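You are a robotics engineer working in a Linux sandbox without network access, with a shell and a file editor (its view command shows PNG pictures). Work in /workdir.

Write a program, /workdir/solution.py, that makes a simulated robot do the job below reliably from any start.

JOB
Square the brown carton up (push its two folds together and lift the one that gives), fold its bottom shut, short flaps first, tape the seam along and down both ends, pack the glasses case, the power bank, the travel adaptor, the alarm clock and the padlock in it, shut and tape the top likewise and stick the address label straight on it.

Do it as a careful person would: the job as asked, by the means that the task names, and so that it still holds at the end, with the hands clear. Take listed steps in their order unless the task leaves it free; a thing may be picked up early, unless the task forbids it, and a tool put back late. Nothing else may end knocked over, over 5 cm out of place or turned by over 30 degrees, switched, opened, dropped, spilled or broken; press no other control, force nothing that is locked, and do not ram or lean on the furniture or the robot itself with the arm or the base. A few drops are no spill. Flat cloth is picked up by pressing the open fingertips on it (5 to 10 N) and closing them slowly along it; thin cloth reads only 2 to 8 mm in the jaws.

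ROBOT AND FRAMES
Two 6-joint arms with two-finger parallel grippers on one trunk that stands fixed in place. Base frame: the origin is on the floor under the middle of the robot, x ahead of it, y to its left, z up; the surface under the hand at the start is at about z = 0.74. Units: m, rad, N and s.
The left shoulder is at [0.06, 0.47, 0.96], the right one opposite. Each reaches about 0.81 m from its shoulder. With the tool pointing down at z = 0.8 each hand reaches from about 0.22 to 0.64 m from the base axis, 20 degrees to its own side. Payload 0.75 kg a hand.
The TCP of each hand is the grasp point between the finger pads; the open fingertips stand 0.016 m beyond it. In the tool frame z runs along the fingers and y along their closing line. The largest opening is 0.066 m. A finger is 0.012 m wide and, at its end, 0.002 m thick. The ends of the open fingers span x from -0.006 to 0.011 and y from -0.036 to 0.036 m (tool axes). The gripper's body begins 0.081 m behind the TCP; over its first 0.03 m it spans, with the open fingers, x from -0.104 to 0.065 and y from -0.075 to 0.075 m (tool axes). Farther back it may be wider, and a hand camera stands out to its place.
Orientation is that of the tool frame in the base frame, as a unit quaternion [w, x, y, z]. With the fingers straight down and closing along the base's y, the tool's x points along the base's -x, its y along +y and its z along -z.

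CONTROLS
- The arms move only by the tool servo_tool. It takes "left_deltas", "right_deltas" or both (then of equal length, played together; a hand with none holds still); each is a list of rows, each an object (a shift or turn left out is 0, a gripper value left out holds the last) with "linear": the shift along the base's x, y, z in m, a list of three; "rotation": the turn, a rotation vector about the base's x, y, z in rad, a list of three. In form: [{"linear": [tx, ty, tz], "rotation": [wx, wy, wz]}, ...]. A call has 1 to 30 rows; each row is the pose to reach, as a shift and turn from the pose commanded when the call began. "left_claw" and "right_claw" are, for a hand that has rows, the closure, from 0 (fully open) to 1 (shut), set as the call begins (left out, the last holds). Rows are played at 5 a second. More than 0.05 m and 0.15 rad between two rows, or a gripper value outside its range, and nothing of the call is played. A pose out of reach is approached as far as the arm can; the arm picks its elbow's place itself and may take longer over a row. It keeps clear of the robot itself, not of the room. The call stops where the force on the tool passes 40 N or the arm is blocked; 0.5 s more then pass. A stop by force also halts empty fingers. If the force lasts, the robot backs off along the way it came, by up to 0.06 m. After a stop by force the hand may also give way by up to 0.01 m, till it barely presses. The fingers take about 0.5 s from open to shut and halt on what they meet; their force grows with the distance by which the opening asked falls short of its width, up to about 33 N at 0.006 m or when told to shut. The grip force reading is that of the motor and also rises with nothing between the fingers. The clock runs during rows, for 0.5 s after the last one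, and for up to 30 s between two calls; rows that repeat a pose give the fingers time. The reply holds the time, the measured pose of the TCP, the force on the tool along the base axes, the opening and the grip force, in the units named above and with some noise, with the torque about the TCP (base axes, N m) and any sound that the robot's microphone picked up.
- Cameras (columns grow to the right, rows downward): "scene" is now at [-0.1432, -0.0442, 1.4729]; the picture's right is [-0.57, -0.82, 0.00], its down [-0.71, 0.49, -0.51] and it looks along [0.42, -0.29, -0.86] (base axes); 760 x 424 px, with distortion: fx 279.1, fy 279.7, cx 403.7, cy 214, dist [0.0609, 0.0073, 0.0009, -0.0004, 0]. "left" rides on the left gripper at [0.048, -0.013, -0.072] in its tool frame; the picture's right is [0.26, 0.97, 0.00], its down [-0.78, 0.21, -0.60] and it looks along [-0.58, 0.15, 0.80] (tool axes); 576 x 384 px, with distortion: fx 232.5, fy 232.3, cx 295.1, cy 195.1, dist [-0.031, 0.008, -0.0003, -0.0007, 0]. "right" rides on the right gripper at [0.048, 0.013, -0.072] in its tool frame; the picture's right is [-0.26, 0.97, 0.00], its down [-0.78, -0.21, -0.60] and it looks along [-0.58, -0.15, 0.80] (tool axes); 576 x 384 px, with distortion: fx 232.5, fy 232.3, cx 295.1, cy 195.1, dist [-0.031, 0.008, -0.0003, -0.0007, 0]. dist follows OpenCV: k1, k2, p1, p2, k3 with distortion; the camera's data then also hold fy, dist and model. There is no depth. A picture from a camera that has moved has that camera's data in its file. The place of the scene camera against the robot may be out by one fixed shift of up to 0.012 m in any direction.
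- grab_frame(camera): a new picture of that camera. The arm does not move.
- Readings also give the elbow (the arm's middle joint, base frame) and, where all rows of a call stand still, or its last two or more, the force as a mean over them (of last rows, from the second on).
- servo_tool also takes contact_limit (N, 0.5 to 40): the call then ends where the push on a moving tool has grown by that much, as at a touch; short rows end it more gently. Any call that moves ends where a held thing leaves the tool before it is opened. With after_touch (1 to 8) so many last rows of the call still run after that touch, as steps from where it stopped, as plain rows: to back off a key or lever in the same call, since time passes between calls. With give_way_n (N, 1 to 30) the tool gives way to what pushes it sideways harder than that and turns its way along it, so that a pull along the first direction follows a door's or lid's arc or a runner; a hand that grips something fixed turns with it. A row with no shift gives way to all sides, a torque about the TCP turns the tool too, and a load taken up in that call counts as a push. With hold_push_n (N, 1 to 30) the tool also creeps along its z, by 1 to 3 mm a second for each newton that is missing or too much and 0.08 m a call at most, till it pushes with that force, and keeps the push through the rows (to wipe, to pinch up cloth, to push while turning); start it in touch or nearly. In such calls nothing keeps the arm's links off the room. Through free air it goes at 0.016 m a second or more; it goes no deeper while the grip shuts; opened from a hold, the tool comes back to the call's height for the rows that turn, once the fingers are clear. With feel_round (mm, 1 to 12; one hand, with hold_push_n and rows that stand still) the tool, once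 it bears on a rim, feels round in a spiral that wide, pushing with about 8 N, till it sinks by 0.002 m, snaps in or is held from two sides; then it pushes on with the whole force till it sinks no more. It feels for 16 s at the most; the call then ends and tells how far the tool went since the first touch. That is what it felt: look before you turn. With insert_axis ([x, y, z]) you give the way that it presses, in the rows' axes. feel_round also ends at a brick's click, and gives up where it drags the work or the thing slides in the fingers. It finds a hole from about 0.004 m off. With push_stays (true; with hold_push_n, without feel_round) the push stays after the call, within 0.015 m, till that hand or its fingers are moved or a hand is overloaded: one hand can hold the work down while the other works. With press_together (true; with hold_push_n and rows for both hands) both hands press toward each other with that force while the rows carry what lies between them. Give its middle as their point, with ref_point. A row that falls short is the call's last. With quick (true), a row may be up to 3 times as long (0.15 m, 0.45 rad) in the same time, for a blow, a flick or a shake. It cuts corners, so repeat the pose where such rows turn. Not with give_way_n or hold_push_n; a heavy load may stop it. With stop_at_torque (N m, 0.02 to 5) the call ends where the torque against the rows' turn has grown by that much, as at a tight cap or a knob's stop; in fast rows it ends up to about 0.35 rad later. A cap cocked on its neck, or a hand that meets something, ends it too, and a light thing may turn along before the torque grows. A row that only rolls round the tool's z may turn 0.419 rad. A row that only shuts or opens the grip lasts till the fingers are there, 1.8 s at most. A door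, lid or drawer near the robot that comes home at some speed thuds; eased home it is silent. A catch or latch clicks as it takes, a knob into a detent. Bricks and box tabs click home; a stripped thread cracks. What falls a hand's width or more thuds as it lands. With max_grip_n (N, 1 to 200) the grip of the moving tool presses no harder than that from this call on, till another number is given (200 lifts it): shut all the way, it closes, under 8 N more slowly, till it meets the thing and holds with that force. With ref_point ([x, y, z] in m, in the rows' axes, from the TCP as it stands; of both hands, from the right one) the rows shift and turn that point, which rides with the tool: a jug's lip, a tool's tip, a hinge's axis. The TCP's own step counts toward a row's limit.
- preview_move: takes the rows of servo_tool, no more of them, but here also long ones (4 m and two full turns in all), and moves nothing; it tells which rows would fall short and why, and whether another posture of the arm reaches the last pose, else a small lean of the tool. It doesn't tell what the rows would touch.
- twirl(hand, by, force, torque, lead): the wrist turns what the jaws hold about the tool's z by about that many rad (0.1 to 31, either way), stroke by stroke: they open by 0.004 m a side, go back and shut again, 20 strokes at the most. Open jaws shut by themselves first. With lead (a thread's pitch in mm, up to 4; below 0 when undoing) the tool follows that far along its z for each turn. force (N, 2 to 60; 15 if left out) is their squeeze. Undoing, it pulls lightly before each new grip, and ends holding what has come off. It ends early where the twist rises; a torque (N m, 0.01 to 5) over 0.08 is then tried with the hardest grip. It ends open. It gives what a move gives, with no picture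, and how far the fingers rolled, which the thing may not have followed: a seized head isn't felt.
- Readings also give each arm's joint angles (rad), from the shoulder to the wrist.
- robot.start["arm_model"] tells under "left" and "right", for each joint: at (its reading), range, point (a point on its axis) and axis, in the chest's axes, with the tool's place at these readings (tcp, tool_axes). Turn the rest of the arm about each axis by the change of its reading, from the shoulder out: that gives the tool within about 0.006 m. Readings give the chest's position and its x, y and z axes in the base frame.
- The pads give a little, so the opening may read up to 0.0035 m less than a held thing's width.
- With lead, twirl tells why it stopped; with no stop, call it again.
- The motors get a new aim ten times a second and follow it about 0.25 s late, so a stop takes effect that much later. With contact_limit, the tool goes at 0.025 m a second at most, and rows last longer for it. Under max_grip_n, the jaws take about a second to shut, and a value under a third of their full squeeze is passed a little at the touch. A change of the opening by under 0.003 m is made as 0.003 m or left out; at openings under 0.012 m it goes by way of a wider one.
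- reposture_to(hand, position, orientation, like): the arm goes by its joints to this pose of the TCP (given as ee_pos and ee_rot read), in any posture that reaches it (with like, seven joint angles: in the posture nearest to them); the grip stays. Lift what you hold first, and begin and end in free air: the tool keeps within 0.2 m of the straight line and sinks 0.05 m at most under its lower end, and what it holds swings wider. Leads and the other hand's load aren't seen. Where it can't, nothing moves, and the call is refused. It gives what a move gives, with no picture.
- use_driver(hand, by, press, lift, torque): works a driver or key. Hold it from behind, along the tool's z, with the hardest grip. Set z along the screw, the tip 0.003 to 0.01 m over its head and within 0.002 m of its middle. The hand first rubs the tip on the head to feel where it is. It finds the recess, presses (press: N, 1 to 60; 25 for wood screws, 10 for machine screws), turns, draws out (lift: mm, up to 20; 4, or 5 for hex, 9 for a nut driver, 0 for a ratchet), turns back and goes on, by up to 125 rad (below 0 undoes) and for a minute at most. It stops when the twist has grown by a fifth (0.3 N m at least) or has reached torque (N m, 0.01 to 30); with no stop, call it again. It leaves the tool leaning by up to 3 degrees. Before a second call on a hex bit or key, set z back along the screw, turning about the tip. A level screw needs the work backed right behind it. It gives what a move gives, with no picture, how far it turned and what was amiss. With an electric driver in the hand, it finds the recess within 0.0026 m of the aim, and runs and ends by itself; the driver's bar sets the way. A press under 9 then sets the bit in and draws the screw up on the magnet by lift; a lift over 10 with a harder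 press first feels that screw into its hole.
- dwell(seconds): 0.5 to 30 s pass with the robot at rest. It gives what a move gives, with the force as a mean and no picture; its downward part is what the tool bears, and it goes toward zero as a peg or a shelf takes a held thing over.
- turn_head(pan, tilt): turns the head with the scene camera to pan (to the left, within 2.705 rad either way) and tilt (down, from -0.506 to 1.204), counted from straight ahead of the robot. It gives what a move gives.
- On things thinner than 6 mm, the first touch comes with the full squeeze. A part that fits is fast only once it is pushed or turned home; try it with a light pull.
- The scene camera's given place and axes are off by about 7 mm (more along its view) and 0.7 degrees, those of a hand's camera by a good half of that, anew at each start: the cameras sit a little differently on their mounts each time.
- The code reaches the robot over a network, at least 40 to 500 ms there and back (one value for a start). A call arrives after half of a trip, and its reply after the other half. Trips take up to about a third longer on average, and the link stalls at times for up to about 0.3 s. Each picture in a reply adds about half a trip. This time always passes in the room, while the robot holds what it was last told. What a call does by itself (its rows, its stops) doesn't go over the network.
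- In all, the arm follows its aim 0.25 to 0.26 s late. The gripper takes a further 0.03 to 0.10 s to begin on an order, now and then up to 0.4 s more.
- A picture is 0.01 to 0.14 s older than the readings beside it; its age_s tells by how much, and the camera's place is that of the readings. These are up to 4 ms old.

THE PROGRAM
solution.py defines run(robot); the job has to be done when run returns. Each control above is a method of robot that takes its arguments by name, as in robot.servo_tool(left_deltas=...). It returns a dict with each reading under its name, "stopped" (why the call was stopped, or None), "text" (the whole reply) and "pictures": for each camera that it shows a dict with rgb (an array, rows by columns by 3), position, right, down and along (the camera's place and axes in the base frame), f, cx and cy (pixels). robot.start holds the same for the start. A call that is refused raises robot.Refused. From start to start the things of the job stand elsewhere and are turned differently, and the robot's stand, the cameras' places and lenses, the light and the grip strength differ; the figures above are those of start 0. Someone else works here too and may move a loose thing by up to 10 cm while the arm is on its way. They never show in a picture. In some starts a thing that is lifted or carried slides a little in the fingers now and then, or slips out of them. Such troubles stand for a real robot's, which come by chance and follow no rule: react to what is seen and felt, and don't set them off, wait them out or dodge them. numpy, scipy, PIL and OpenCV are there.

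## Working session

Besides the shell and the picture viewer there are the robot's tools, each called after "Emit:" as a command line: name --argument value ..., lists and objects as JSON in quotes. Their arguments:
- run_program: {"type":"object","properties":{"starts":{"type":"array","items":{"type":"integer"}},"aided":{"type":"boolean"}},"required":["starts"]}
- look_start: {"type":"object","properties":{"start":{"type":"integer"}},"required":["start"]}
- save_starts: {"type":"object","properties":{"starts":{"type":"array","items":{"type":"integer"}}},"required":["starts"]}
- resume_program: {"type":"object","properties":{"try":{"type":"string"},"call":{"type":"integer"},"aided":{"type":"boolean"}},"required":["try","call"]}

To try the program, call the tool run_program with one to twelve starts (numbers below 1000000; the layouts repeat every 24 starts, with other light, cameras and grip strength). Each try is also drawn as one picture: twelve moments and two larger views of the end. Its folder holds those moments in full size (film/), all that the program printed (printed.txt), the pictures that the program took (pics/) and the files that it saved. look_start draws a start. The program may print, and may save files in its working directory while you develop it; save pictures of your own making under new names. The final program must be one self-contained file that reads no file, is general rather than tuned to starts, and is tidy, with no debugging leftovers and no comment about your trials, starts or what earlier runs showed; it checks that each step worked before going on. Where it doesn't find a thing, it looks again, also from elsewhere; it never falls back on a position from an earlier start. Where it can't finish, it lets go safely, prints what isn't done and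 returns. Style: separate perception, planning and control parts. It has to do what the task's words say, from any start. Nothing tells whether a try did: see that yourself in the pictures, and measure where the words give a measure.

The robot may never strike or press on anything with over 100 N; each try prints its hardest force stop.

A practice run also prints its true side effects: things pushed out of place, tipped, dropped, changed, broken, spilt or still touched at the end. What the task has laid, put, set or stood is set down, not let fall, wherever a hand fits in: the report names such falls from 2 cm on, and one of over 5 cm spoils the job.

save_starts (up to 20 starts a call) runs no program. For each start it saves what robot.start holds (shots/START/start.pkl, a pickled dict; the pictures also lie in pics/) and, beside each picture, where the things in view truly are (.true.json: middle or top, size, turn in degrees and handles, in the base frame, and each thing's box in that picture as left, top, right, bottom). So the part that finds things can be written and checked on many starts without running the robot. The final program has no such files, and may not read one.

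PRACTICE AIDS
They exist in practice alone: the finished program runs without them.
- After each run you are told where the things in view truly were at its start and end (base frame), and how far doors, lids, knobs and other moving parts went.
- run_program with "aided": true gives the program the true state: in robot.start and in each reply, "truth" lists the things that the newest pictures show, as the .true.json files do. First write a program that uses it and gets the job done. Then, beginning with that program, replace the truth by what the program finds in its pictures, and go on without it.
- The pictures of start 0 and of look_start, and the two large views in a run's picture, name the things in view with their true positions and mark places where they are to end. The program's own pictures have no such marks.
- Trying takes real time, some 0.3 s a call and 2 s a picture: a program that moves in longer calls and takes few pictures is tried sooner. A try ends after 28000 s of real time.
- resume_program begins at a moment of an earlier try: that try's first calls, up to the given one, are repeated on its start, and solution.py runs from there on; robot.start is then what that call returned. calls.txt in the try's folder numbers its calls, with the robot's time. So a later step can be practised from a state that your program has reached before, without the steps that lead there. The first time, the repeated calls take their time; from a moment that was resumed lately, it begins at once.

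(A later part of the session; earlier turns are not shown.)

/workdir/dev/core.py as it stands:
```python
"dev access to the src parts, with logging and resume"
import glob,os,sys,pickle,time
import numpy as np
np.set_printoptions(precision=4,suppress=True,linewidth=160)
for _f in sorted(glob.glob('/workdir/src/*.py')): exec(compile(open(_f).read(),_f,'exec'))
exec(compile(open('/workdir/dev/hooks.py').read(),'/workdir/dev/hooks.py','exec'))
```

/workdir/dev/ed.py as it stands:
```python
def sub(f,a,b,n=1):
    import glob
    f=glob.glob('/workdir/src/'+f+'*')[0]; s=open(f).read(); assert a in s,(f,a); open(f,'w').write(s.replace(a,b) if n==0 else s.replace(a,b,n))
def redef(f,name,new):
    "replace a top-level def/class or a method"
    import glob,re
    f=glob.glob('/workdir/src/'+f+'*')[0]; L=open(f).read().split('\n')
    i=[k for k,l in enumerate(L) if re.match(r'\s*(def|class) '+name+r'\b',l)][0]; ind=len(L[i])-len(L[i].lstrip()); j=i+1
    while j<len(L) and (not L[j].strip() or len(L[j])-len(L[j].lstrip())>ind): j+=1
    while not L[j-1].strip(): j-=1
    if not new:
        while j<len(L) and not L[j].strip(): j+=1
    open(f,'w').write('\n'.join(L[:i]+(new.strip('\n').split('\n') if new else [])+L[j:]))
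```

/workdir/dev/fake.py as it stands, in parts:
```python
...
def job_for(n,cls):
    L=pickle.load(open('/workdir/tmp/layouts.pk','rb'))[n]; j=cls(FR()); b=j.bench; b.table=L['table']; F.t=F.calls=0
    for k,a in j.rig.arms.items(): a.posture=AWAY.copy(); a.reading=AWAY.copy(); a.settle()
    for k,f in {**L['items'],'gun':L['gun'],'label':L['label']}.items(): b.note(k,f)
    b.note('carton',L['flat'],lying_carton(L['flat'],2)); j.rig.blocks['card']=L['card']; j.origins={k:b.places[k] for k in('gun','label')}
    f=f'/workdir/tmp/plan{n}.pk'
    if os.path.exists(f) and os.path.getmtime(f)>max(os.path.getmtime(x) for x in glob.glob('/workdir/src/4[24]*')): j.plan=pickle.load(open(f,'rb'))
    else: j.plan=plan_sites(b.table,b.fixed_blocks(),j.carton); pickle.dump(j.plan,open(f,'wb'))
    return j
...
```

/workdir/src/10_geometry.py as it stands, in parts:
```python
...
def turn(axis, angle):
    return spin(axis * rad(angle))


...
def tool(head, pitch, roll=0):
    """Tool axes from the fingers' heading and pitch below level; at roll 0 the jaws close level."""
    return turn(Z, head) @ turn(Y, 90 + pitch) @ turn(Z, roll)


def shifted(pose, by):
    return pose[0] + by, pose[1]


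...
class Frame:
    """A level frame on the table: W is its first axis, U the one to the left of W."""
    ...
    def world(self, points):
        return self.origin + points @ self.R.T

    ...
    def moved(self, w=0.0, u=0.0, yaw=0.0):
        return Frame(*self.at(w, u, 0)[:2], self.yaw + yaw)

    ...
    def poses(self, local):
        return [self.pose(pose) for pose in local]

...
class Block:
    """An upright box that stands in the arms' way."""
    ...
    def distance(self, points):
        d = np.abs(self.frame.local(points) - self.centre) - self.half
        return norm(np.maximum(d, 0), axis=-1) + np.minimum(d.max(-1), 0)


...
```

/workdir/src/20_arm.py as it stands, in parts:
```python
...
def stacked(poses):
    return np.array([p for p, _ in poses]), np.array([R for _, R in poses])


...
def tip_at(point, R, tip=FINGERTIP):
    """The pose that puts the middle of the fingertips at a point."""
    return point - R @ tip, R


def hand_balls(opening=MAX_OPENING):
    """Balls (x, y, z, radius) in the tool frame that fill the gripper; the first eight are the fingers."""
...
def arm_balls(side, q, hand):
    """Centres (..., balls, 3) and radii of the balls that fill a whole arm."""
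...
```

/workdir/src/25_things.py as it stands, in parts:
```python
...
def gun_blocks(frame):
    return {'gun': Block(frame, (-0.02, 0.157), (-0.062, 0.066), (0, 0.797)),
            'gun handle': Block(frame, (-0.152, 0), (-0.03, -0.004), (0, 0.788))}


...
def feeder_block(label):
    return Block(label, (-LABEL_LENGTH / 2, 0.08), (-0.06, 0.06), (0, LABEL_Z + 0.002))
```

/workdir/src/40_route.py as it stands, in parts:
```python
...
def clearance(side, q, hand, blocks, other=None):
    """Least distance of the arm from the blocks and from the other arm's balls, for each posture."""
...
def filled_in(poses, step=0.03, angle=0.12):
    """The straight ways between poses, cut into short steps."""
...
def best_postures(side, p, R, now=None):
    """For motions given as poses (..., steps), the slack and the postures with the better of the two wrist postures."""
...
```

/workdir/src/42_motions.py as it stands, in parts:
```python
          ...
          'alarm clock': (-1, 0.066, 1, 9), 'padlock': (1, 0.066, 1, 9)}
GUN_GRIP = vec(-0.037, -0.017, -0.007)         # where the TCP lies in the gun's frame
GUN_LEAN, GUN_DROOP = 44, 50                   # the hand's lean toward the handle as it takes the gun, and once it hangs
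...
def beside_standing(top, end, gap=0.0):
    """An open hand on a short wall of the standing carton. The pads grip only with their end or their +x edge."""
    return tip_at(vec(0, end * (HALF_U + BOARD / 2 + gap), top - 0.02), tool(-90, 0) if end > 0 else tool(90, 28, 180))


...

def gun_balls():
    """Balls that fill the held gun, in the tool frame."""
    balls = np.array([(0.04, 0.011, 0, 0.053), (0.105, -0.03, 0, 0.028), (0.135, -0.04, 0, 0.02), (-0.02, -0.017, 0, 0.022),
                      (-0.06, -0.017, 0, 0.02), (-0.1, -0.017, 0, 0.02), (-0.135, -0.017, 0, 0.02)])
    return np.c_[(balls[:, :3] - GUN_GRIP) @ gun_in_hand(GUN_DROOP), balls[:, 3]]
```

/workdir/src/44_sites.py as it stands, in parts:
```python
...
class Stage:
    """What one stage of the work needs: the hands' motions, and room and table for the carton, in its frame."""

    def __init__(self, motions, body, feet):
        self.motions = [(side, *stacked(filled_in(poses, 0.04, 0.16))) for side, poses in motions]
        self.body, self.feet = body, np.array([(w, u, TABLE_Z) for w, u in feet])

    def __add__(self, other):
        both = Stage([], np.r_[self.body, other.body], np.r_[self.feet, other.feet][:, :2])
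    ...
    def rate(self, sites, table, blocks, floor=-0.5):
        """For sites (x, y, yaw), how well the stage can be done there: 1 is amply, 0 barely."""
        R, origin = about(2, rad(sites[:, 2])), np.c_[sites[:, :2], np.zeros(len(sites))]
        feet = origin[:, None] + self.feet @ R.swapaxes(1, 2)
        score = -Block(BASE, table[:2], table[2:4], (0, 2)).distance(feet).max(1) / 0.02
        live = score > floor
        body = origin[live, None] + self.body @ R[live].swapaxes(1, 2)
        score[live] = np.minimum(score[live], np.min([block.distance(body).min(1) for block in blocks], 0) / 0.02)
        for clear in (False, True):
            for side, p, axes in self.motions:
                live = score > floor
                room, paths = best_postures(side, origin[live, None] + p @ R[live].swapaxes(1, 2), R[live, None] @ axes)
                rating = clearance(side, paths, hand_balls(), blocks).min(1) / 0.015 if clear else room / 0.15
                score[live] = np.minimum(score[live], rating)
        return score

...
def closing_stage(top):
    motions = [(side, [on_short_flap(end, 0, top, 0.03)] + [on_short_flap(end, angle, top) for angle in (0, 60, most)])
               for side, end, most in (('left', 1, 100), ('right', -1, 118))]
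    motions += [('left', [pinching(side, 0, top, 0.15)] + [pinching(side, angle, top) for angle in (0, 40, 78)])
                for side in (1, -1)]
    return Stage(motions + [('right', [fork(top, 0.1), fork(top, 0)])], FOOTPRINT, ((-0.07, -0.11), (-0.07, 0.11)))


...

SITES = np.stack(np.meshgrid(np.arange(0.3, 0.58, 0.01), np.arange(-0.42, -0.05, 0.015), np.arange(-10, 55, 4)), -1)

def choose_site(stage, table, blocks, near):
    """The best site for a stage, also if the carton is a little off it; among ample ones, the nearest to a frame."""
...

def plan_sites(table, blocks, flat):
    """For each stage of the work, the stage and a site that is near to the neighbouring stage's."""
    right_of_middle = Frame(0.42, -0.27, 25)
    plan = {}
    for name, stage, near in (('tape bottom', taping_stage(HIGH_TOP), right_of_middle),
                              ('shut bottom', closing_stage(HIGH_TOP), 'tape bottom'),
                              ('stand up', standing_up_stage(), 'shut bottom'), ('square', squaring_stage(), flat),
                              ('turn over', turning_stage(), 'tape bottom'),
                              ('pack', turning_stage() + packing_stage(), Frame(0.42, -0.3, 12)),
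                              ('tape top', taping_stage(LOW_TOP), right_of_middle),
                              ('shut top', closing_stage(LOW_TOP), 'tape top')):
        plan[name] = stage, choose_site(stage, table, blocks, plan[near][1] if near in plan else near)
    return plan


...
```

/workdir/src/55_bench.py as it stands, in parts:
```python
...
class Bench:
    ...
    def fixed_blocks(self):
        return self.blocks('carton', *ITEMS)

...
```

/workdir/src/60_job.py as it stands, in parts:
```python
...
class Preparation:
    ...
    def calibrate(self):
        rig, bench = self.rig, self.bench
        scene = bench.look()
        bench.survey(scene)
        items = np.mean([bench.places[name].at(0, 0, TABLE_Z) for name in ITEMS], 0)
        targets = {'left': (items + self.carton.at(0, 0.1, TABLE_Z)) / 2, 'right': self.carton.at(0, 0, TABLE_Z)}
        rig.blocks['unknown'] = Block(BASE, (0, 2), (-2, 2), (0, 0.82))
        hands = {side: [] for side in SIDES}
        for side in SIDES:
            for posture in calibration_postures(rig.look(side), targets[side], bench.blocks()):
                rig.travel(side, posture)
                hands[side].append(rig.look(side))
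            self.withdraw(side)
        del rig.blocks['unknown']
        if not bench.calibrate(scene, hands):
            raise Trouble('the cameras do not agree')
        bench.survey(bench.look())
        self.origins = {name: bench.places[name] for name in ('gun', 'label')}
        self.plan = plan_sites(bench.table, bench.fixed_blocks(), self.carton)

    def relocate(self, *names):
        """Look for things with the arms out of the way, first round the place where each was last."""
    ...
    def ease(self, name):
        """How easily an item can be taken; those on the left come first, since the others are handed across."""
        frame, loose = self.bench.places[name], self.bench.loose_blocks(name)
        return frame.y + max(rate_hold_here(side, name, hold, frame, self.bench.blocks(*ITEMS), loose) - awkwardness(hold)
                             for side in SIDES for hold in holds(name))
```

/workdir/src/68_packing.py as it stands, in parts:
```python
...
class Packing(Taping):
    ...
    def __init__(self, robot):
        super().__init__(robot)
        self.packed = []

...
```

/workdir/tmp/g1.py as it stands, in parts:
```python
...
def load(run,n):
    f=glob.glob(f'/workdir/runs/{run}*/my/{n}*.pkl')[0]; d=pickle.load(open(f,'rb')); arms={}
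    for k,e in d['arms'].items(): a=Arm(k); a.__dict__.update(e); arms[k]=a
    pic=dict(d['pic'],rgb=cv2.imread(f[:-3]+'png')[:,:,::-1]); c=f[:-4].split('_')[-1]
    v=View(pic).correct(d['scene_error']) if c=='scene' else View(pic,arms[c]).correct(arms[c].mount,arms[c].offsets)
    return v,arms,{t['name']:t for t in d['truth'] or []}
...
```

View /workdir/tmp/v.png

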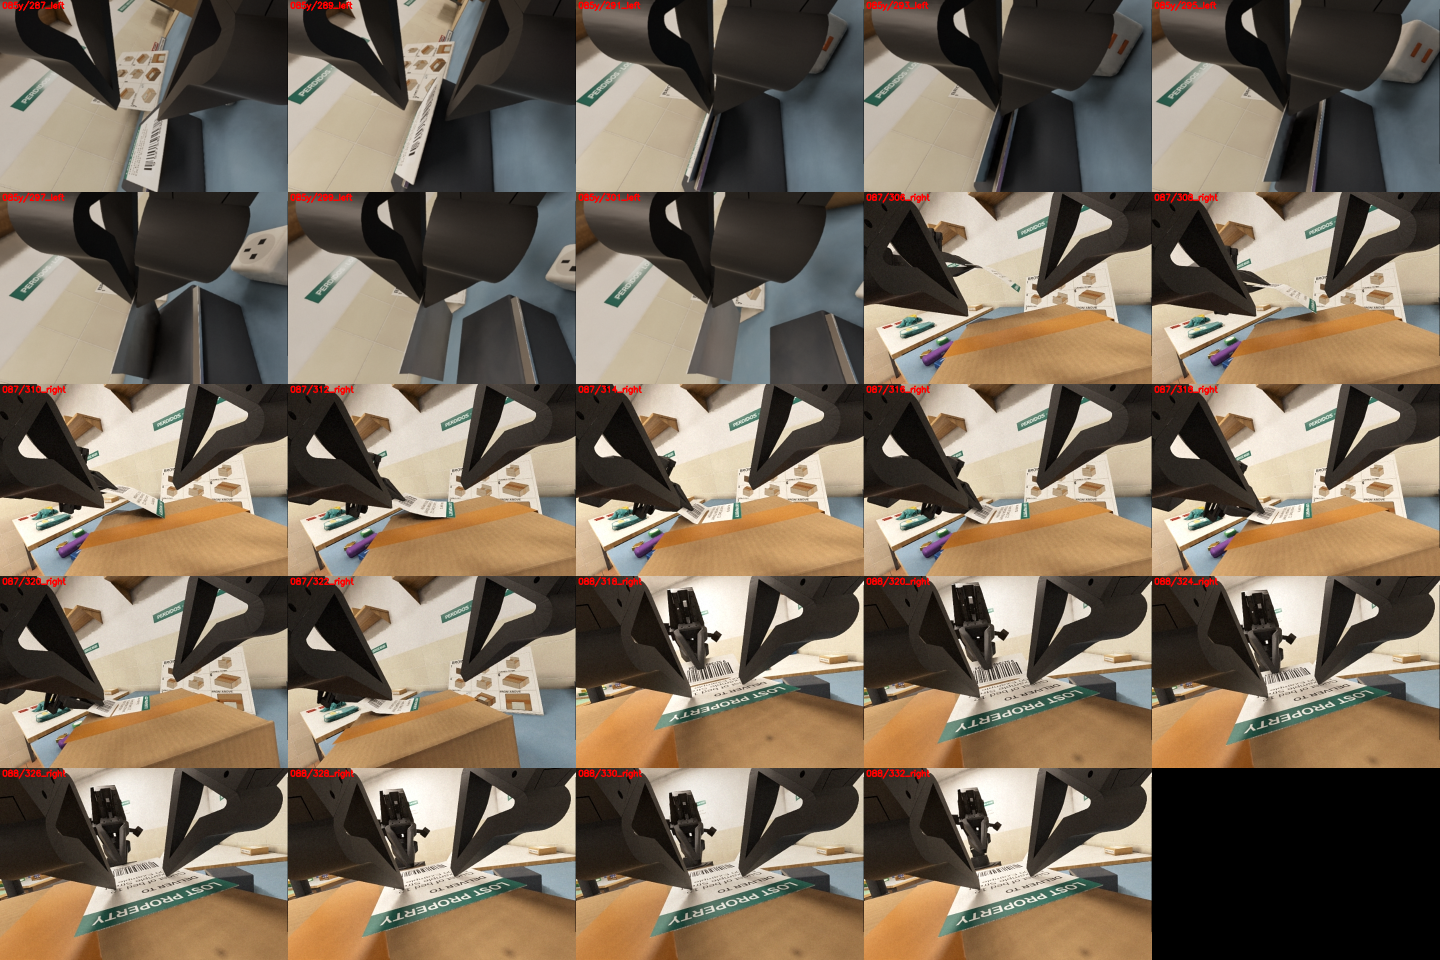

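```bash
cd /workdir; cat > tmp/t7.py <<'E'
import sys; sys.path.insert(0,'/workdir/dev')
from fake import *
def at_label(skew,roll,w,z,pitch,back=0.0):
    R=turn(Y,pitch)@tool(skew,0,roll); return tip_at(vec(w,0,z)-back*R[:,2],R)
LAY=((-0.03,0.125,15),(-0.025,0.08,18),(-0.032,0.055,24),(-0.04,0.03,32),(-0.05,0.006,42),(-0.1,0.03,42))
for n in map(int,sys.argv[1:]):
    j=job_for(n,Packing); lab=j.bench.places['label']; site=j.plan['tape top'][1]; box=Block(site,(-.102,.102),(-.13,.13),(0,0.84))
    o=[]
    for skew in (0,-15,-30,-45):
        best=(-9,)
        for roll in (90,-90):
            p,R=stacked(filled_in(lab.poses([at_label(skew,roll,-0.047,0.8155,18,0.05),at_label(skew,roll,-0.047,0.8155,18),at_label(skew,roll,-0.047,0.92,18)])))
            room,path=best_postures('left',p,R); c=clearance('left',path,hand_balls(0.033),[box]).min()
            r2=[]
            for w in (-0.045,0.045):
                t=site.moved(w=w,yaw=-90); p,R=stacked(filled_in(t.poses([at_label(skew,roll,a,LOW_TOP+b,c_) for a,b,c_ in LAY]))); r,pa=best_postures('left',p,R); r2.append(float(r))
            best=max(best,(min(room,max(r2))+0.02*(roll>0),roll,float(room),c,*r2))
        o.append('%3d %5.2f %4.0f %5.2f %5.2f'%(best[1],best[2],best[3]*1000,best[4],best[5]))
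    print('%2d'%n,site,' | '.join(o),flush=True)
E
(python3 tmp/t7.py 0 1 2 3 4 5 6 7 8 9 10 11 > tmp/a.txt &  python3 tmp/t7.py 12 13 14 15 16 17 18 19 20 21 22 23 > tmp/b.txt; wait); cat tmp/a.txt tmp/b.txt
```

```text
 0 (0.3800, -0.2550, 30.0) -90  0.38   86 -0.10 -1.10 |  90  0.42   90 -0.04  0.03 |  90  0.42  125 -0.21 -0.28 |  90  0.38  148 -0.52 -0.52
 1 (0.4000, -0.2400, 34.0) -90 -0.14  -20 -0.07 -0.09 |  90  0.13  -10 -0.42  0.13 |  90  0.24    4 -0.08 -0.06 |  90  0.28   33 -0.52 -0.52
 2 (0.4100, -0.2400, 34.0)  90  0.42  113 -0.15 -0.12 |  90  0.41  152 -0.04  0.07 |  90  0.36  188 -0.16 -0.16 |  90  0.25  202 -0.52 -0.52
 3 (0.4100, -0.2400, 34.0)  90 -0.52  -22 -0.15 -0.12 |  90 -0.52   -9 -0.04  0.07 |  90 -0.05   -7 -0.16 -0.16 |  90 -0.04   -0 -0.52 -0.52
 4 (0.4000, -0.2550, 26.0)  90  0.16   -1 -0.13 -0.09 |  90  0.29   37 -0.16 -0.29 |  90  0.35   74 -0.52 -0.52 |  90  0.35  109 -0.52 -0.52
 5 (0.3800, -0.2550, 30.0)  90 -0.52  -14 -0.12 -0.75 |  90  0.07  -10 -0.04  0.03 |  90  0.21    2 -0.21 -0.28 |  90  0.27   34 -0.52 -0.52
 6 (0.4100, -0.2400, 34.0)  90 -0.52    8 -0.15 -0.12 |  90  0.06    9 -0.04  0.07 |  90  0.20   30 -0.16 -0.16 |  90  0.26   60 -0.52 -0.52
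 7 (0.4100, -0.2400, 34.0) -90 -0.12   46 -0.12 -0.32 |  90  0.14   36 -0.04  0.07 |  90  0.26   67 -0.16 -0.16 |  90  0.31   99 -0.52 -0.52
 8 (0.4100, -0.2400, 34.0)  90  0.56  172 -0.15 -0.12 |  90  0.60  211 -0.04  0.07 |  90  0.60  249 -0.16 -0.16 |  90  0.54  275 -0.52 -0.52
 9 (0.4100, -0.2400, 34.0)  90  0.41  175 -0.15 -0.12 |  90  0.38  213 -0.04  0.07 |  90  0.31  252 -0.16 -0.16 |  90  0.17  281 -0.52 -0.52
10 (0.4100, -0.2400, 34.0)  90  0.23   36 -0.15 -0.12 |  90  0.32   70 -0.04  0.07 |  90  0.35  105 -0.16 -0.16 |  90  0.33  143 -0.52 -0.52
11 (0.4400, -0.2400, 30.0)  90  0.48  194 -0.25 -0.15 |  90  0.50  231 -0.25 -0.37 |  90  0.48  270 -0.52 -0.52 |  90  0.41  308 -0.52 -0.52
12 (0.4100, -0.2400, 34.0)  90 -0.52   -8 -0.15 -0.12 |  90 -0.52   -9 -0.04  0.07 |  90  0.01   -7 -0.16 -0.16 |  90  0.09   -5 -0.52 -0.52
13 (0.4100, -0.2400, 34.0)  90  0.15  -15 -0.15 -0.12 |  90  0.28   15 -0.04  0.07 |  90  0.34   50 -0.16 -0.16 |  90  0.35   83 -0.52 -0.52
14 (0.4100, -0.2400, 34.0)  90  0.40  132 -0.15 -0.12 |  90  0.46  167 -0.04  0.07 |  90  0.46  203 -0.16 -0.16 |  90  0.42  242 -0.52 -0.52
15 (0.4100, -0.2400, 34.0)  90  0.18  -13 -0.15 -0.12 |  90  0.30   21 -0.04  0.07 |  90  0.35   58 -0.16 -0.16 |  90  0.35   94 -0.52 -0.52
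16 (0.4100, -0.2400, 34.0)  90  0.20   43 -0.15 -0.12 |  90  0.30   80 -0.04  0.07 |  90  0.34  113 -0.16 -0.16 |  90  0.33  150 -0.52 -0.52
17 (0.4100, -0.2400, 34.0)  90  0.22   35 -0.15 -0.12 |  90  0.32   69 -0.04  0.07 |  90  0.35  104 -0.16 -0.16 |  90  0.33  142 -0.52 -0.52
18 (0.4000, -0.2400, 34.0)  90  0.34   36 -0.10  0.06 |  90  0.43   75 -0.42  0.13 |  90  0.46  111 -0.08 -0.06 |  90  0.45  144 -0.52 -0.52
19 (0.4100, -0.2400, 34.0)  90  0.05  -15 -0.15 -0.12 |  90  0.23    1 -0.04  0.07 |  90  0.32   37 -0.16 -0.16 |  90  0.35   71 -0.52 -0.52
20 (0.4100, -0.2400, 34.0)  90  0.40  172 -0.15 -0.12 |  90  0.38  210 -0.04  0.07 |  90  0.30  249 -0.16 -0.16 |  90  0.17  282 -0.52 -0.52
21 (0.4100, -0.2400, 34.0)  90  0.19  -13 -0.15 -0.12 |  90  0.30   22 -0.04  0.07 |  90  0.35   59 -0.16 -0.16 |  90  0.35   95 -0.52 -0.52
22 (0.4100, -0.2400, 34.0)  90  0.22   -6 -0.15 -0.12 |  90  0.32   31 -0.04  0.07 |  90  0.34   68 -0.16 -0.16 |  90  0.32  103 -0.52 -0.52
23 (0.4100, -0.2400, 34.0)  90 -0.52  -10 -0.15 -0.12 | -90 -0.12   -6 -0.04  0.05 |  90  0.08   -7 -0.16 -0.16 |  90  0.14    0 -0.52 -0.52
```

```bash
cd /workdir; python3 -c "
import json
for t in json.load(open('shots/14/pics/000_scene.true.json')):
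    if 'label' in str(t.get('name')): print(t)
" 2>&1 | cut -c1-400; cat > tmp/e.py <<'E'
import sys; sys.path.insert(0,'dev')
from ed import *
sub('42',"GUN_GRIP = vec","""# the fingertips' place along the label, their height and their pitch as they lay it down, far end first
LAYING = ((-0.03, 0.125, 18), (-0.025, 0.08, 18), (-0.032, 0.055, 24), (-0.041, 0.03, 32), (-0.053, 0.006, 42))
LABEL_SPOT = Frame(-0.047, 0, -90)             # on the near flap, along the seam
GUN_GRIP = vec""")
sub('42',"def gun_balls():",'''def on_label(skew, w, z, pitch, back=0.0):
    """The left hand's pinch on the label's near end, in the label's frame, with the fingers askew by an angle."""
    R = turn(Y, pitch) @ tool(skew, 0, 90)
    return tip_at(vec(w + 0.006 * sin(skew), -0.04 * sin(skew), z) - back * turn(Z, skew) @ X, R)


def peeling(skew):
    """The way to the label's end that stands over the feeder, and up with it."""
    return [on_label(skew, -0.047, LABEL_Z + z, 18, back) for z, back in ((0.03, 0.045), (0.003, 0.035), (0, 0), (0.13, 0))]


def laying(skew):
    return LABEL_SPOT.poses(on_label(skew, w, LOW_TOP + z, pitch) for w, z, pitch in LAYING)


def leaving_label(skew):
    return [shifted(laying(skew)[-1], vec(0, back, up)) for back, up in ((0.03, 0), (0.045, 0.003), (0.07, 0.03))]


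def dabbing(point, gap=0.0):
    """The shut right fingers on a point of the shut top."""
    return tip_at(vec(*point[:2], LOW_TOP + 0.002 + gap), tool(15, 62))


def gun_balls():''')
sub('44',"""    def __init__(self, motions, body, feet):
""","""    def __init__(self, motions, body, feet, keep_off=()):
""")
sub('44',"""for w, u in feet])
""","""for w, u in feet])
        self.keep_off = keep_off       # blocks that only the carton has to be clear of
""")
sub('44',"""        score[live] = np.minimum(score[live], np.min([block.distance(body).min(1) for block in blocks], 0) / 0.02)
""","""        gaps = np.min([block.distance(body).min(1) for block in (*blocks, *self.keep_off)], 0)
        score[live] = np.minimum(score[live], gaps / 0.02)
""")
sub('44',"SITES = np.stack",'''def choose_skew(label):
    """How far askew the left hand has to come to the label, to reach it with ease."""
    def merit(skew):
        return min(best_postures('left', *stacked(filled_in(label.poses(peeling(skew)))))[0], 0.2) + skew / 1000

    return max(range(0, -45, -5), key=merit)


def labelling_stage(label):
    skew = choose_skew(label)
    hand = Block(label.moved(*peeling(skew)[2][0][:2], skew), (-0.2, 0), (-0.075, 0.075), (0, 1))
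    dabs = [dabbing(LABEL_SPOT.at(w, u, 0), gap) for w, u, gap in ((0.06, 0.03, 0.05), (0.06, 0.03, 0), (-0.06, -0.03, 0))]
    return Stage([('left', laying(skew) + leaving_label(skew)), ('right', dabs)], FOOTPRINT, STANDING_FEET, [hand])


SITES = np.stack''')
sub('44',"def plan_sites(table, blocks, flat):","def plan_sites(table, blocks, flat, label):")
sub('44',"""closing_stage(LOW_TOP), 'tape top')):""","""closing_stage(LOW_TOP), 'tape top'), ('label', labelling_stage(label), 'tape top')):""")
sub('60',"bench.fixed_blocks(), self.carton)\n\n    def relocate","bench.fixed_blocks(), self.carton, bench.places['label'])\n\n    def relocate")
E
python3 tmp/e.py; sed -i "s/j.plan=plan_sites(b.table,b.fixed_blocks(),j.carton)/j.plan=plan_sites(b.table,b.fixed_blocks(),j.carton,b.places['label'])/" dev/fake.py; cat > tmp/t7.py <<'E'
import sys; sys.path.insert(0,'/workdir/dev')
from fake import *
import core
LL=pickle.load(open('/workdir/tmp/layouts.pk','rb'))
for n in map(int,sys.argv[1:]):
    L=LL[n]; lab=L['label']; blocks=ROBOT_BODY+[feeder_block(lab),L['card'],*gun_blocks(L['gun']).values()]
    skew=choose_skew(lab); room=best_postures('left', *stacked(filled_in(lab.poses(peeling(skew)))))[0]; o=[]
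    for lane in (-0.047,0.047):
        core.LABEL_SPOT=Frame(lane,0,-90); st=labelling_stage(lab); site=choose_site(st,L['table'],blocks,Frame(0.41,-0.24,34))
        o.append('%s %5.2f'%(site,st.rate(site.numbers[None],L['table'],blocks,-9)[0]))
    print('%2d %3d %5.2f'%(n,skew,room),' | '.join(o),flush=True)
E
(python3 tmp/t7.py 0 1 2 3 4 5 6 7 8 9 10 11 > tmp/a.txt &  python3 tmp/t7.py 12 13 14 15 16 17 18 19 20 21 22 23 > tmp/b.txt; wait); cat tmp/a.txt tmp/b.txt
```

```text
Traceback (most recent call last):
  File "<string>", line 4, in <module>
    if 'label' in str(t.get('name')): print(t)
                      ^^^^^
AttributeError: 'str' object has no attribute 'get'
 0   0  0.37 (0.3900, -0.2250, 6.0)  2.13 | (0.3700, -0.2250, 42.0)  1.39
 1 -20  0.21 (0.3200, -0.2550, 10.0)  0.59 | (0.3700, -0.2850, 54.0)  0.89
 2   0  0.42 (0.4200, -0.2100, 10.0)  2.00 | (0.4300, -0.1650, 18.0)  1.67
 3 -40  0.06 (0.4400, -0.2250, 54.0)  0.38 | (0.4400, -0.2250, 46.0)  0.57
 4  -5  0.22 (0.3500, -0.2250, -2.0)  1.79 | (0.4000, -0.2400, 34.0)  0.96
 5 -25  0.23 (0.3500, -0.2550, 30.0)  0.86 | (0.4000, -0.2550, 46.0)  1.02
 6 -25  0.22 (0.3900, -0.2100, 30.0)  1.37 | (0.4000, -0.2250, 42.0)  1.26
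 7 -20  0.23 (0.4400, -0.1950, 34.0)  1.16 | (0.4500, -0.1950, 42.0)  1.26
 8   0  0.56 (0.4000, -0.1800, 38.0)  1.44 | (0.4100, -0.2100, 46.0)  1.60
 9   0  0.40 (0.4200, -0.2100, 10.0)  2.00 | (0.4300, -0.1650, 18.0)  1.79
10   0  0.23 (0.4200, -0.2100, 10.0)  2.00 | (0.4400, -0.2100, 26.0)  0.99
11   0  0.48 (0.4700, -0.1800, 14.0)  1.64 | (0.4800, -0.1350, 22.0)  1.47
12 -40  0.16 (0.4400, -0.2250, 54.0)  0.38 | (0.4500, -0.2400, 54.0)  0.88
13  -5  0.21 (0.3500, -0.2400, 6.0)  1.39 | (0.4000, -0.2400, 54.0)  0.88
14   0  0.40 (0.4200, -0.2100, 10.0)  2.00 | (0.4300, -0.1650, 18.0)  1.79
15  -5  0.24 (0.3600, -0.2250, 6.0)  1.74 | (0.4000, -0.2400, 34.0)  1.23
16  -5  0.25 (0.4200, -0.1950, 14.0)  1.64 | (0.4600, -0.1950, 54.0)  1.38
17   0  0.22 (0.4200, -0.2100, 10.0)  2.00 | (0.4400, -0.2100, 26.0)  0.99
18   0  0.34 (0.4200, -0.2100, 10.0)  2.00 | (0.4400, -0.2100, 26.0)  0.99
19 -10  0.20 (0.3900, -0.2400, 26.0)  1.00 | (0.4000, -0.2550, 46.0)  1.00
20   0  0.40 (0.4200, -0.2100, 10.0)  2.00 | (0.4300, -0.1650, 18.0)  1.79
21  -5  0.24 (0.3700, -0.2250, 6.0)  1.75 | (0.4000, -0.2400, 34.0)  1.23
22   0  0.22 (0.3500, -0.2400, 2.0)  1.79 | (0.4000, -0.2400, 38.0)  1.09
23 -40  0.20 (0.4100, -0.2100, 54.0)  1.38 | (0.4100, -0.2250, 50.0)  1.48
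```

```bash
cd /workdir; python3 -c "
import json
d=json.load(open('shots/14/pics/000_scene.true.json'))
for t in (d if isinstance(d,list) else sum([v for v in d.values() if isinstance(v,list)],[])):
    if 'label' in str(t): print(t)
" 2>&1 | cut -c1-400; cat > tmp/e.py <<'E'
import sys; sys.path.insert(0,'dev')
from ed import *
sub('44',"""    return Stage([('left', laying(skew) + leaving_label(skew)), ('right', dabs)], FOOTPRINT, STANDING_FEET, [hand])""",
"""    motions = [(side, [beside_standing(LOW_TOP, end, gap) for gap in (0.035, 0)]) for side, end in END_OF.items()]
    return Stage(motions + [('left', laying(skew) + leaving_label(skew)), ('right', dabs)], FOOTPRINT, STANDING_FEET, [hand])""")
E
python3 tmp/e.py; 
(python3 tmp/t7.py 0 1 3 4 5 6 7 11 > tmp/a.txt &  python3 tmp/t7.py 12 13 14 15 16 19 22 23 > tmp/b.txt; wait); cat tmp/a.txt tmp/b.txt
```

```text
{'name': 'address label', 'centre': [0.63, 0.168, 0.815], 'size': [0.092, 0.13, 0.0], 'yaw': -90.0, 'tilt': 0, 'foot_top_z': [0.815, 0.816], 'box': [338, 178, 370, 208]}
{'name': 'label feeder', 'centre': [0.648, 0.168, 0.777], 'size': [0.12, 0.118, 0.075], 'yaw': -90.0, 'tilt': 0, 'foot_top_z': [0.74, 0.815], 'box': [335, 176, 377, 216]}
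 0   0  0.37 (0.3800, -0.2250, 6.0)  1.48 | (0.3300, -0.2100, 6.0)  1.75
 1 -20  0.21 (0.3200, -0.2550, 10.0)  0.59 | (0.3100, -0.2250, 14.0) -0.84
 3 -40  0.06 (0.3900, -0.1800, 26.0) -0.83 | (0.3800, -0.1500, 26.0) -1.34
 4  -5  0.22 (0.3500, -0.2250, -2.0)  1.35 | (0.3500, -0.2250, 10.0)  1.00
 5 -25  0.23 (0.3200, -0.2400, 10.0)  0.77 | (0.3000, -0.1950, 10.0) -1.04
 6 -25  0.22 (0.4100, -0.2100, 26.0)  1.26 | (0.3800, -0.1950, 22.0)  0.83
 7 -20  0.23 (0.4200, -0.1800, 18.0)  1.29 | (0.4300, -0.1800, 26.0)  1.06
11   0  0.48 (0.4700, -0.1350, 14.0)  1.64 | (0.4800, -0.1200, 18.0)  1.75
12 -40  0.16 (0.3900, -0.1950, 26.0) -0.99 | (0.4000, -0.1950, 30.0) -1.04
13  -5  0.21 (0.3500, -0.2400, 6.0)  1.39 | (0.3800, -0.2400, 22.0)  0.80
14   0  0.40 (0.4000, -0.2100, 2.0)  1.26 | (0.4300, -0.1650, 18.0)  1.79
15  -5  0.24 (0.3600, -0.2250, 6.0)  1.63 | (0.3800, -0.2250, 18.0)  1.03
16  -5  0.25 (0.4200, -0.1950, 14.0)  1.64 | (0.4300, -0.2100, 26.0)  1.15
19 -10  0.20 (0.3900, -0.2400, 22.0)  1.04 | (0.3600, -0.2250, 14.0)  0.76
22   0  0.22 (0.3500, -0.2400, 2.0)  1.39 | (0.3700, -0.2400, 18.0)  1.05
23 -40  0.20 (0.3500, -0.1950, 18.0)  0.29 | (0.3000, -0.1200, 10.0) -1.50
```

```bash
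cd /workdir; grep -n "ELBOW_BENT\|JOINT_LOW\|JOINT_HIGH\|FINGERTIP" src/20_arm.py | head -5; cat > tmp/t8.py <<'E'
import sys; sys.path.insert(0,'/workdir/dev')
from core import *
def hold(top,rho,pitch,gap): return tip_at(vec(0,-(HALF_U+BOARD/2+gap),top-0.02-0.012*sin(rho)),turn(Y,-rho)@tool(90,pitch,180))
S=[(0.43,-0.225,14),(0.42,-0.27,2),(0.35,-0.24,2),(0.32,-0.255,10),(0.47,-0.135,14),(0.44,-0.225,22),(0.42,-0.255,30),(0.41,-0.24,34),(0.44,-0.225,46),(0.45,-0.24,54),(0.41,-0.21,54)]
for top in (HIGH_TOP,LOW_TOP):
  for rho,pitch in ((0,28),(30,30),(45,32),(60,35)):
    o=[]
    for s in S:
        r,path=best_postures('right',*stacked(Frame(*s).poses([hold(top,rho,pitch,g) for g in (0.035,0)]))); o.append('%5.2f'%r)
    c,rr=arm_balls('right',path[-1],hand_balls()); print(top,rho,' '.join(o),'low',round((c[:,2]-rr).min(),3),hold(top,rho,pitch,0)[1][:,2].round(2))
  print('left',' '.join('%5.2f'%best_postures('left',*stacked(Frame(*s).poses([beside_standing(top,1,g) for g in (0.035,0)])))[0] for s in S))
E
python3 tmp/t8.py
```

```text
5:JOINT_LOW = vec(-3.0543, -1.8151, 0.0349, -3.0543, -1.8326, -3.0543)
6:JOINT_HIGH = vec(3.0543, 1.2217, 3.1067, 3.0543, 2.1991, 3.0543)
7:ELBOW_BENT = 0.72                      # a straighter elbow misreads forces
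9:FINGERTIP = vec(0.0037, 0, 0.016)
73:    room = np.minimum(np.minimum(path - JOINT_LOW, JOINT_HIGH - path).min(-1), path[..., 2] - ELBOW_BENT).min(-1)
0.9363 0  0.55  0.66  0.73  0.64  0.55  0.40  0.25  0.22 -0.52 -0.52 -0.52 low 0.869 [ 0.    0.88 -0.47]
0.9363 30  0.74  0.83  0.68  0.76  0.67  0.59  0.48  0.45 -0.23 -0.52 -0.47 low 0.87 [ 0.25  0.87 -0.43]
0.9363 45  0.76  0.86  0.58  0.66  0.71  0.63  0.54  0.52  0.07 -0.52 -0.01 low 0.874 [ 0.37  0.85 -0.37]
0.9363 60  0.77  0.76  0.48  0.57  0.72  0.64  0.56  0.54  0.26 -0.52  0.20 low 0.863 [ 0.5   0.82 -0.29]
left  0.45  0.28  0.46  0.51  0.53  0.47  0.44  0.47  0.42  0.30  0.40
0.8398 0  0.43  0.57  0.70  0.66  0.36  0.29  0.21  0.18 -0.52 -0.52 -0.52 low 0.774 [ 0.    0.88 -0.47]
0.8398 30  0.50  0.61  0.69  0.69  0.45  0.39  0.31  0.29 -0.26 -0.52 -0.52 low 0.774 [ 0.25  0.87 -0.43]
0.8398 45  0.51  0.60  0.61  0.66  0.47  0.40  0.33  0.31  0.00 -0.52 -0.06 low 0.777 [ 0.37  0.85 -0.37]
0.8398 60  0.49  0.56  0.55  0.59  0.45  0.40  0.33  0.31  0.05 -0.52  0.02 low 0.767 [ 0.5   0.82 -0.29]
left  0.21  0.04  0.21  0.25  0.27  0.22  0.20  0.22  0.18  0.07  0.16
```

```bash
cd /workdir; cat > tmp/e.py <<'E'
import sys; sys.path.insert(0,'dev')
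from ed import *
sub('42',"""    return tip_at(vec(0, end * (HALF_U + BOARD / 2 + gap), top - 0.02), tool(-90, 0) if end > 0 else tool(90, 28, 180))""",
"""    depth, R = (0.02, tool(-90, 0)) if end > 0 else (0.032, turn(Y, -45) @ tool(90, 32, 180))
    return tip_at(vec(0, end * (HALF_U + BOARD / 2 + gap), top - depth), R)""")
sub('44',"(-0.2, 0), (-0.075, 0.075), (0, 1))","(-0.16, 0), (-0.068, 0.068), (0, 1))")
E
python3 tmp/e.py; 
(python3 tmp/t7.py 1 3 5 6 > tmp/a.txt &  python3 tmp/t7.py 12 19 23 14 > tmp/b.txt; wait); cat tmp/a.txt tmp/b.txt
```

```text
 1 -20  0.21 (0.3100, -0.2400, 2.0)  0.72 | (0.3000, -0.2100, 10.0) -0.97
 3 -40  0.06 (0.4000, -0.1800, 26.0) -0.73 | (0.3900, -0.1350, 26.0) -1.07
 5 -25  0.23 (0.3200, -0.2250, 6.0)  0.81 | (0.3400, -0.2250, 18.0)  0.04
 6 -25  0.22 (0.3800, -0.1950, 18.0)  1.34 | (0.4000, -0.1950, 26.0)  1.02
12 -40  0.16 (0.3900, -0.1950, 26.0) -0.83 | (0.3700, -0.1350, 22.0) -1.62
19 -10  0.20 (0.3500, -0.2250, 6.0)  1.39 | (0.3700, -0.2250, 18.0)  0.92
23 -40  0.20 (0.3600, -0.1950, 18.0)  0.39 | (0.3000, -0.0600, 2.0) -0.71
14   0  0.40 (0.4000, -0.2100, 2.0)  1.26 | (0.4300, -0.1650, 18.0)  1.79
```

```bash
cd /workdir; cat > tmp/t9.py <<'E'
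import sys; sys.path.insert(0,'/workdir/dev')
from fake import *
import core
LL=pickle.load(open('/workdir/tmp/layouts.pk','rb'))
for n in map(int,sys.argv[1:]):
  L=LL[n]; lab=L['label']; blocks=ROBOT_BODY+[feeder_block(lab),L['card'],*gun_blocks(L['gun']).values()]
  for skew in (-20,-25,-30,-40):
    core.choose_skew=lambda l:skew; rooms=[float(best_postures('left', *stacked([p]))[0]) for p in lab.poses(peeling(skew))]; o=[]
    for lane in (-0.047,0.047):
        core.LABEL_SPOT=Frame(lane,0,-90); st=labelling_stage(lab); site=choose_site(st,L['table'],blocks,Frame(0.41,-0.24,34))
        parts=[float(best_postures(s,site.world(p),site.R@a)[0]) for s,p,a in st.motions]
        o.append('%s %5.2f %s %d'%(site,st.rate(site.numbers[None],L['table'],blocks,-9)[0],np.round(parts,2),1000*st.keep_off[0].distance(site.world(FOOTPRINT)).min()))
    print('%2d %3d'%(n,skew),np.round(rooms,2),' | '.join(o),flush=True)
E
(python3 tmp/t9.py 3 > tmp/a.txt &  python3 tmp/t9.py 12 > tmp/b.txt; wait); cat tmp/a.txt tmp/b.txt
```

```text
 3 -20 [ 0.19  0.1  -0.06 -0.01] (0.3800, -0.2400, 22.0) -1.03 [0.25 0.49 0.11 0.65] -20 | (0.4000, -0.2250, 30.0) -1.08 [0.26 0.38 0.16 0.85] -21
 3 -25 [ 0.23  0.14 -0.    0.12] (0.3900, -0.2250, 26.0) -0.98 [0.27 0.45 0.17 0.68] -19 | (0.3700, -0.1800, 18.0) -1.52 [0.33 0.57 0.19 0.91] -30
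 3 -30 [0.26 0.17 0.03 0.2 ] (0.3900, -0.2100, 26.0) -0.83 [0.29 0.45 0.22 0.73] -16 | (0.3900, -0.1800, 26.0) -1.36 [0.33 0.46 0.23 0.84] -27
 3 -40 [0.28 0.18 0.06 0.29] (0.4000, -0.1800, 26.0) -0.73 [0.32 0.44 0.19 0.84] -14 | (0.3900, -0.1350, 26.0) -1.07 [0.37 0.47 0.23 0.77] -21
12 -20 [ 0.17  0.08 -0.04  0.03] (0.3700, -0.2400, 18.0) -1.21 [0.26 0.54 0.11 0.64] -21 | (0.3800, -0.2250, 26.0) -1.33 [0.28 0.46 0.17 0.91] -24
12 -25 [0.23 0.15 0.04 0.21] (0.3700, -0.2250, 18.0) -1.21 [0.28 0.55 0.15 0.68] -21 | (0.3800, -0.2100, 26.0) -1.33 [0.3  0.47 0.19 0.9 ] -25
12 -30 [0.28 0.2  0.09 0.33] (0.3900, -0.2250, 26.0) -0.83 [0.27 0.45 0.09 0.68] -12 | (0.3800, -0.1950, 26.0) -1.33 [0.32 0.47 0.19 0.88] -25
12 -40 [0.35 0.26 0.16 0.43] (0.3900, -0.1950, 26.0) -0.83 [0.31 0.46 0.13 0.77] -12 | (0.3700, -0.1350, 22.0) -1.62 [0.38 0.54 0.21 0.83] -32
```

```bash
cd /workdir; cat > tmp/e.py <<'E'
import sys; sys.path.insert(0,'dev')
from ed import *
sub('44',"""    def __init__(self, motions, body, feet, keep_off=()):
""","""    def __init__(self, motions, body, feet):
""")
sub('44',"""        self.keep_off = keep_off       # blocks that only the carton has to be clear of
""","")
sub('44',"""        gaps = np.min([block.distance(body).min(1) for block in (*blocks, *self.keep_off)], 0)
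        score[live] = np.minimum(score[live], gaps / 0.02)
""","""        score[live] = np.minimum(score[live], np.min([block.distance(body).min(1) for block in blocks], 0) / 0.02)
""")
redef('44','choose_skew','')
redef('44','labelling_stage','''
class LabellingStage(Stage):
    """The left hand comes to the label as far askew as it needs to, and the carton has to keep out of its way."""

    def __init__(self, label):
        options = {skew: best_postures('left', *stacked(filled_in(label.poses(peeling(skew))))) for skew in range(0, -45, -5)}
        self.skew = max(options, key=lambda skew: min(options[skew][0], 0.2) + skew / 400)
        self.at_feeder = arm_balls('left', options[self.skew][1], hand_balls(MAX_OPENING / 2))
        dabs = [dabbing(LABEL_SPOT.at(w, u, 0), gap) for w, u, gap in ((0.06, 0.03, 0.05), (0.06, 0.03, 0), (-0.06, -0.03, 0))]
        motions = [(side, [beside_standing(LOW_TOP, end, gap) for gap in (0.035, 0)]) for side, end in END_OF.items()]
        super().__init__(motions + [('left', laying(self.skew) + leaving_label(self.skew)), ('right', dabs)],
                         FOOTPRINT, STANDING_FEET)

    def rate(self, sites, table, blocks, floor=-0.5):
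        score, (centres, radii) = super().rate(sites, table, blocks, floor), self.at_feeder
        for number in np.flatnonzero(score > floor):
            carton = Block(Frame(*sites[number]), (-0.102, 0.102), (-0.129, 0.129), (0, LOW_TOP))
            score[number] = min(score[number], (carton.distance(centres) - radii).min() / 0.01)
        return score
''')
sub('44',"labelling_stage(label)","LabellingStage(label)")
E
python3 tmp/e.py; cat > tmp/t7.py <<'E'
import sys; sys.path.insert(0,'/workdir/dev')
from fake import *
import core
LL=pickle.load(open('/workdir/tmp/layouts.pk','rb'))
for n in map(int,sys.argv[1:]):
    L=LL[n]; lab=L['label']; blocks=ROBOT_BODY+[feeder_block(lab),L['card'],*gun_blocks(L['gun']).values()]
    o=[]
    for lane in (-0.047,):
        core.LABEL_SPOT=Frame(lane,0,-90); st=LabellingStage(lab); site=choose_site(st,L['table'],blocks,Frame(0.41,-0.24,34))
        parts=[float(best_postures(s,site.world(p),site.R@a)[0]) for s,p,a in st.motions]
        o.append('%s %5.2f %s'%(site,st.rate(site.numbers[None],L['table'],blocks,-9)[0],np.round(parts,2)))
    print('%2d %3d %5.2f'%(n,st.skew,best_postures('left', *stacked(filled_in(lab.poses(peeling(st.skew)))))[0]),' | '.join(o),flush=True)
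E
(python3 tmp/t7.py 1 3 5 6 7 > tmp/a.txt &  python3 tmp/t7.py 12 19 23 14 13 > tmp/b.txt; wait); cat tmp/a.txt tmp/b.txt
```

```text
 1 -20  0.21 (0.3100, -0.2550, 6.0)  0.40 [0.25 0.59 0.06 0.45]
 3 -35  0.05 (0.4000, -0.1950, 26.0) -0.70 [0.3  0.44 0.18 0.79]
 5 -25  0.23 (0.3100, -0.2400, 6.0)  0.48 [0.27 0.57 0.07 0.49]
 6 -25  0.22 (0.3800, -0.2250, 22.0)  1.09 [0.28 0.5  0.16 0.68]
 7 -20  0.23 (0.4300, -0.2100, 26.0)  1.01 [0.26 0.37 0.15 0.82]
12 -40  0.16 (0.4000, -0.1800, 26.0) -0.71 [0.32 0.44 0.19 0.84]
19 -10  0.20 (0.3700, -0.2400, 10.0)  1.15 [0.23 0.6  0.18 0.65]
23 -40  0.20 (0.3400, -0.1650, 14.0) -0.64 [0.36 0.63 0.26 0.74]
14   0  0.40 (0.4000, -0.2100, 2.0)  1.26 [0.19 0.64 0.34 0.79]
13  -5  0.21 (0.3900, -0.2400, 10.0)  1.06 [0.21 0.58 0.16 0.71]
```

```bash
cd /workdir; sed -i 's/R = turn(Y, pitch) @ tool(skew, 0, 90)/R = turn(Y, pitch) @ tool(skew, 0, -90)/' src/42_motions.py; (python3 tmp/t7.py 0 1 2 3 4 5 6 7 8 9 10 11 > tmp/a.txt &  python3 tmp/t7.py 12 13 14 15 16 17 18 19 20 21 22 23 > tmp/b.txt; wait); cat tmp/a.txt tmp/b.txt
```

```text
 0   0  0.38 (0.3800, -0.2250, 6.0)  1.48 [0.22 0.63 0.33 0.71]
 1 -20  0.23 (0.3400, -0.2400, 14.0)  1.07 [0.27 0.61 0.16 0.57]
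 2   0  0.42 (0.4200, -0.2100, 10.0)  1.46 [0.22 0.56 0.31 0.86]
 3 -35  0.05 (0.4000, -0.1950, 26.0) -0.58 [0.3  0.44 0.14 0.79]
 4  -5  0.24 (0.4000, -0.2100, 10.0)  1.62 [0.24 0.58 0.32 0.8 ]
 5 -20  0.19 (0.3400, -0.2400, 14.0)  1.07 [0.27 0.61 0.16 0.57]
 6 -25  0.23 (0.3700, -0.1800, 14.0)  1.64 [0.32 0.6  0.31 0.79]
 7 -15  0.19 (0.4400, -0.1800, 22.0)  1.90 [0.28 0.41 0.31 0.96]
 8   0  0.57 (0.4100, -0.2100, 10.0)  1.54 [0.23 0.57 0.33 0.83]
 9   0  0.40 (0.4200, -0.2100, 10.0)  1.46 [0.22 0.56 0.31 0.86]
10   0  0.24 (0.4200, -0.2100, 10.0)  1.46 [0.22 0.56 0.31 0.86]
11   0  0.49 (0.4900, -0.1500, 14.0)  1.52 [0.23 0.42 0.36 0.85]
12 -40  0.16 (0.4000, -0.1950, 30.0) -0.60 [0.3  0.39 0.13 0.77]
13  -5  0.23 (0.3700, -0.2250, 10.0)  1.69 [0.25 0.61 0.32 0.68]
14   0  0.41 (0.4000, -0.2100, 2.0)  1.26 [0.19 0.64 0.32 0.79]
15   0  0.20 (0.4100, -0.2100, 6.0)  1.37 [0.21 0.6  0.32 0.83]
16   0  0.21 (0.4200, -0.1950, 10.0)  1.59 [0.24 0.56 0.36 0.9 ]
17   0  0.24 (0.4200, -0.2100, 10.0)  1.46 [0.22 0.56 0.31 0.86]
18   0  0.36 (0.4400, -0.2100, 26.0)  1.42 [0.25 0.35 0.21 0.84]
19 -10  0.22 (0.3600, -0.2100, 6.0)  1.76 [0.26 0.65 0.34 0.68]
20   0  0.40 (0.4200, -0.2100, 10.0)  1.46 [0.22 0.56 0.31 0.86]
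21   0  0.21 (0.4100, -0.2100, 10.0)  1.54 [0.23 0.57 0.33 0.83]
22   0  0.24 (0.4000, -0.2100, 6.0)  1.46 [0.22 0.61 0.34 0.8 ]
23 -40  0.20 (0.3700, -0.1950, 22.0)  0.64 [0.32 0.53 0.1  0.74]
```

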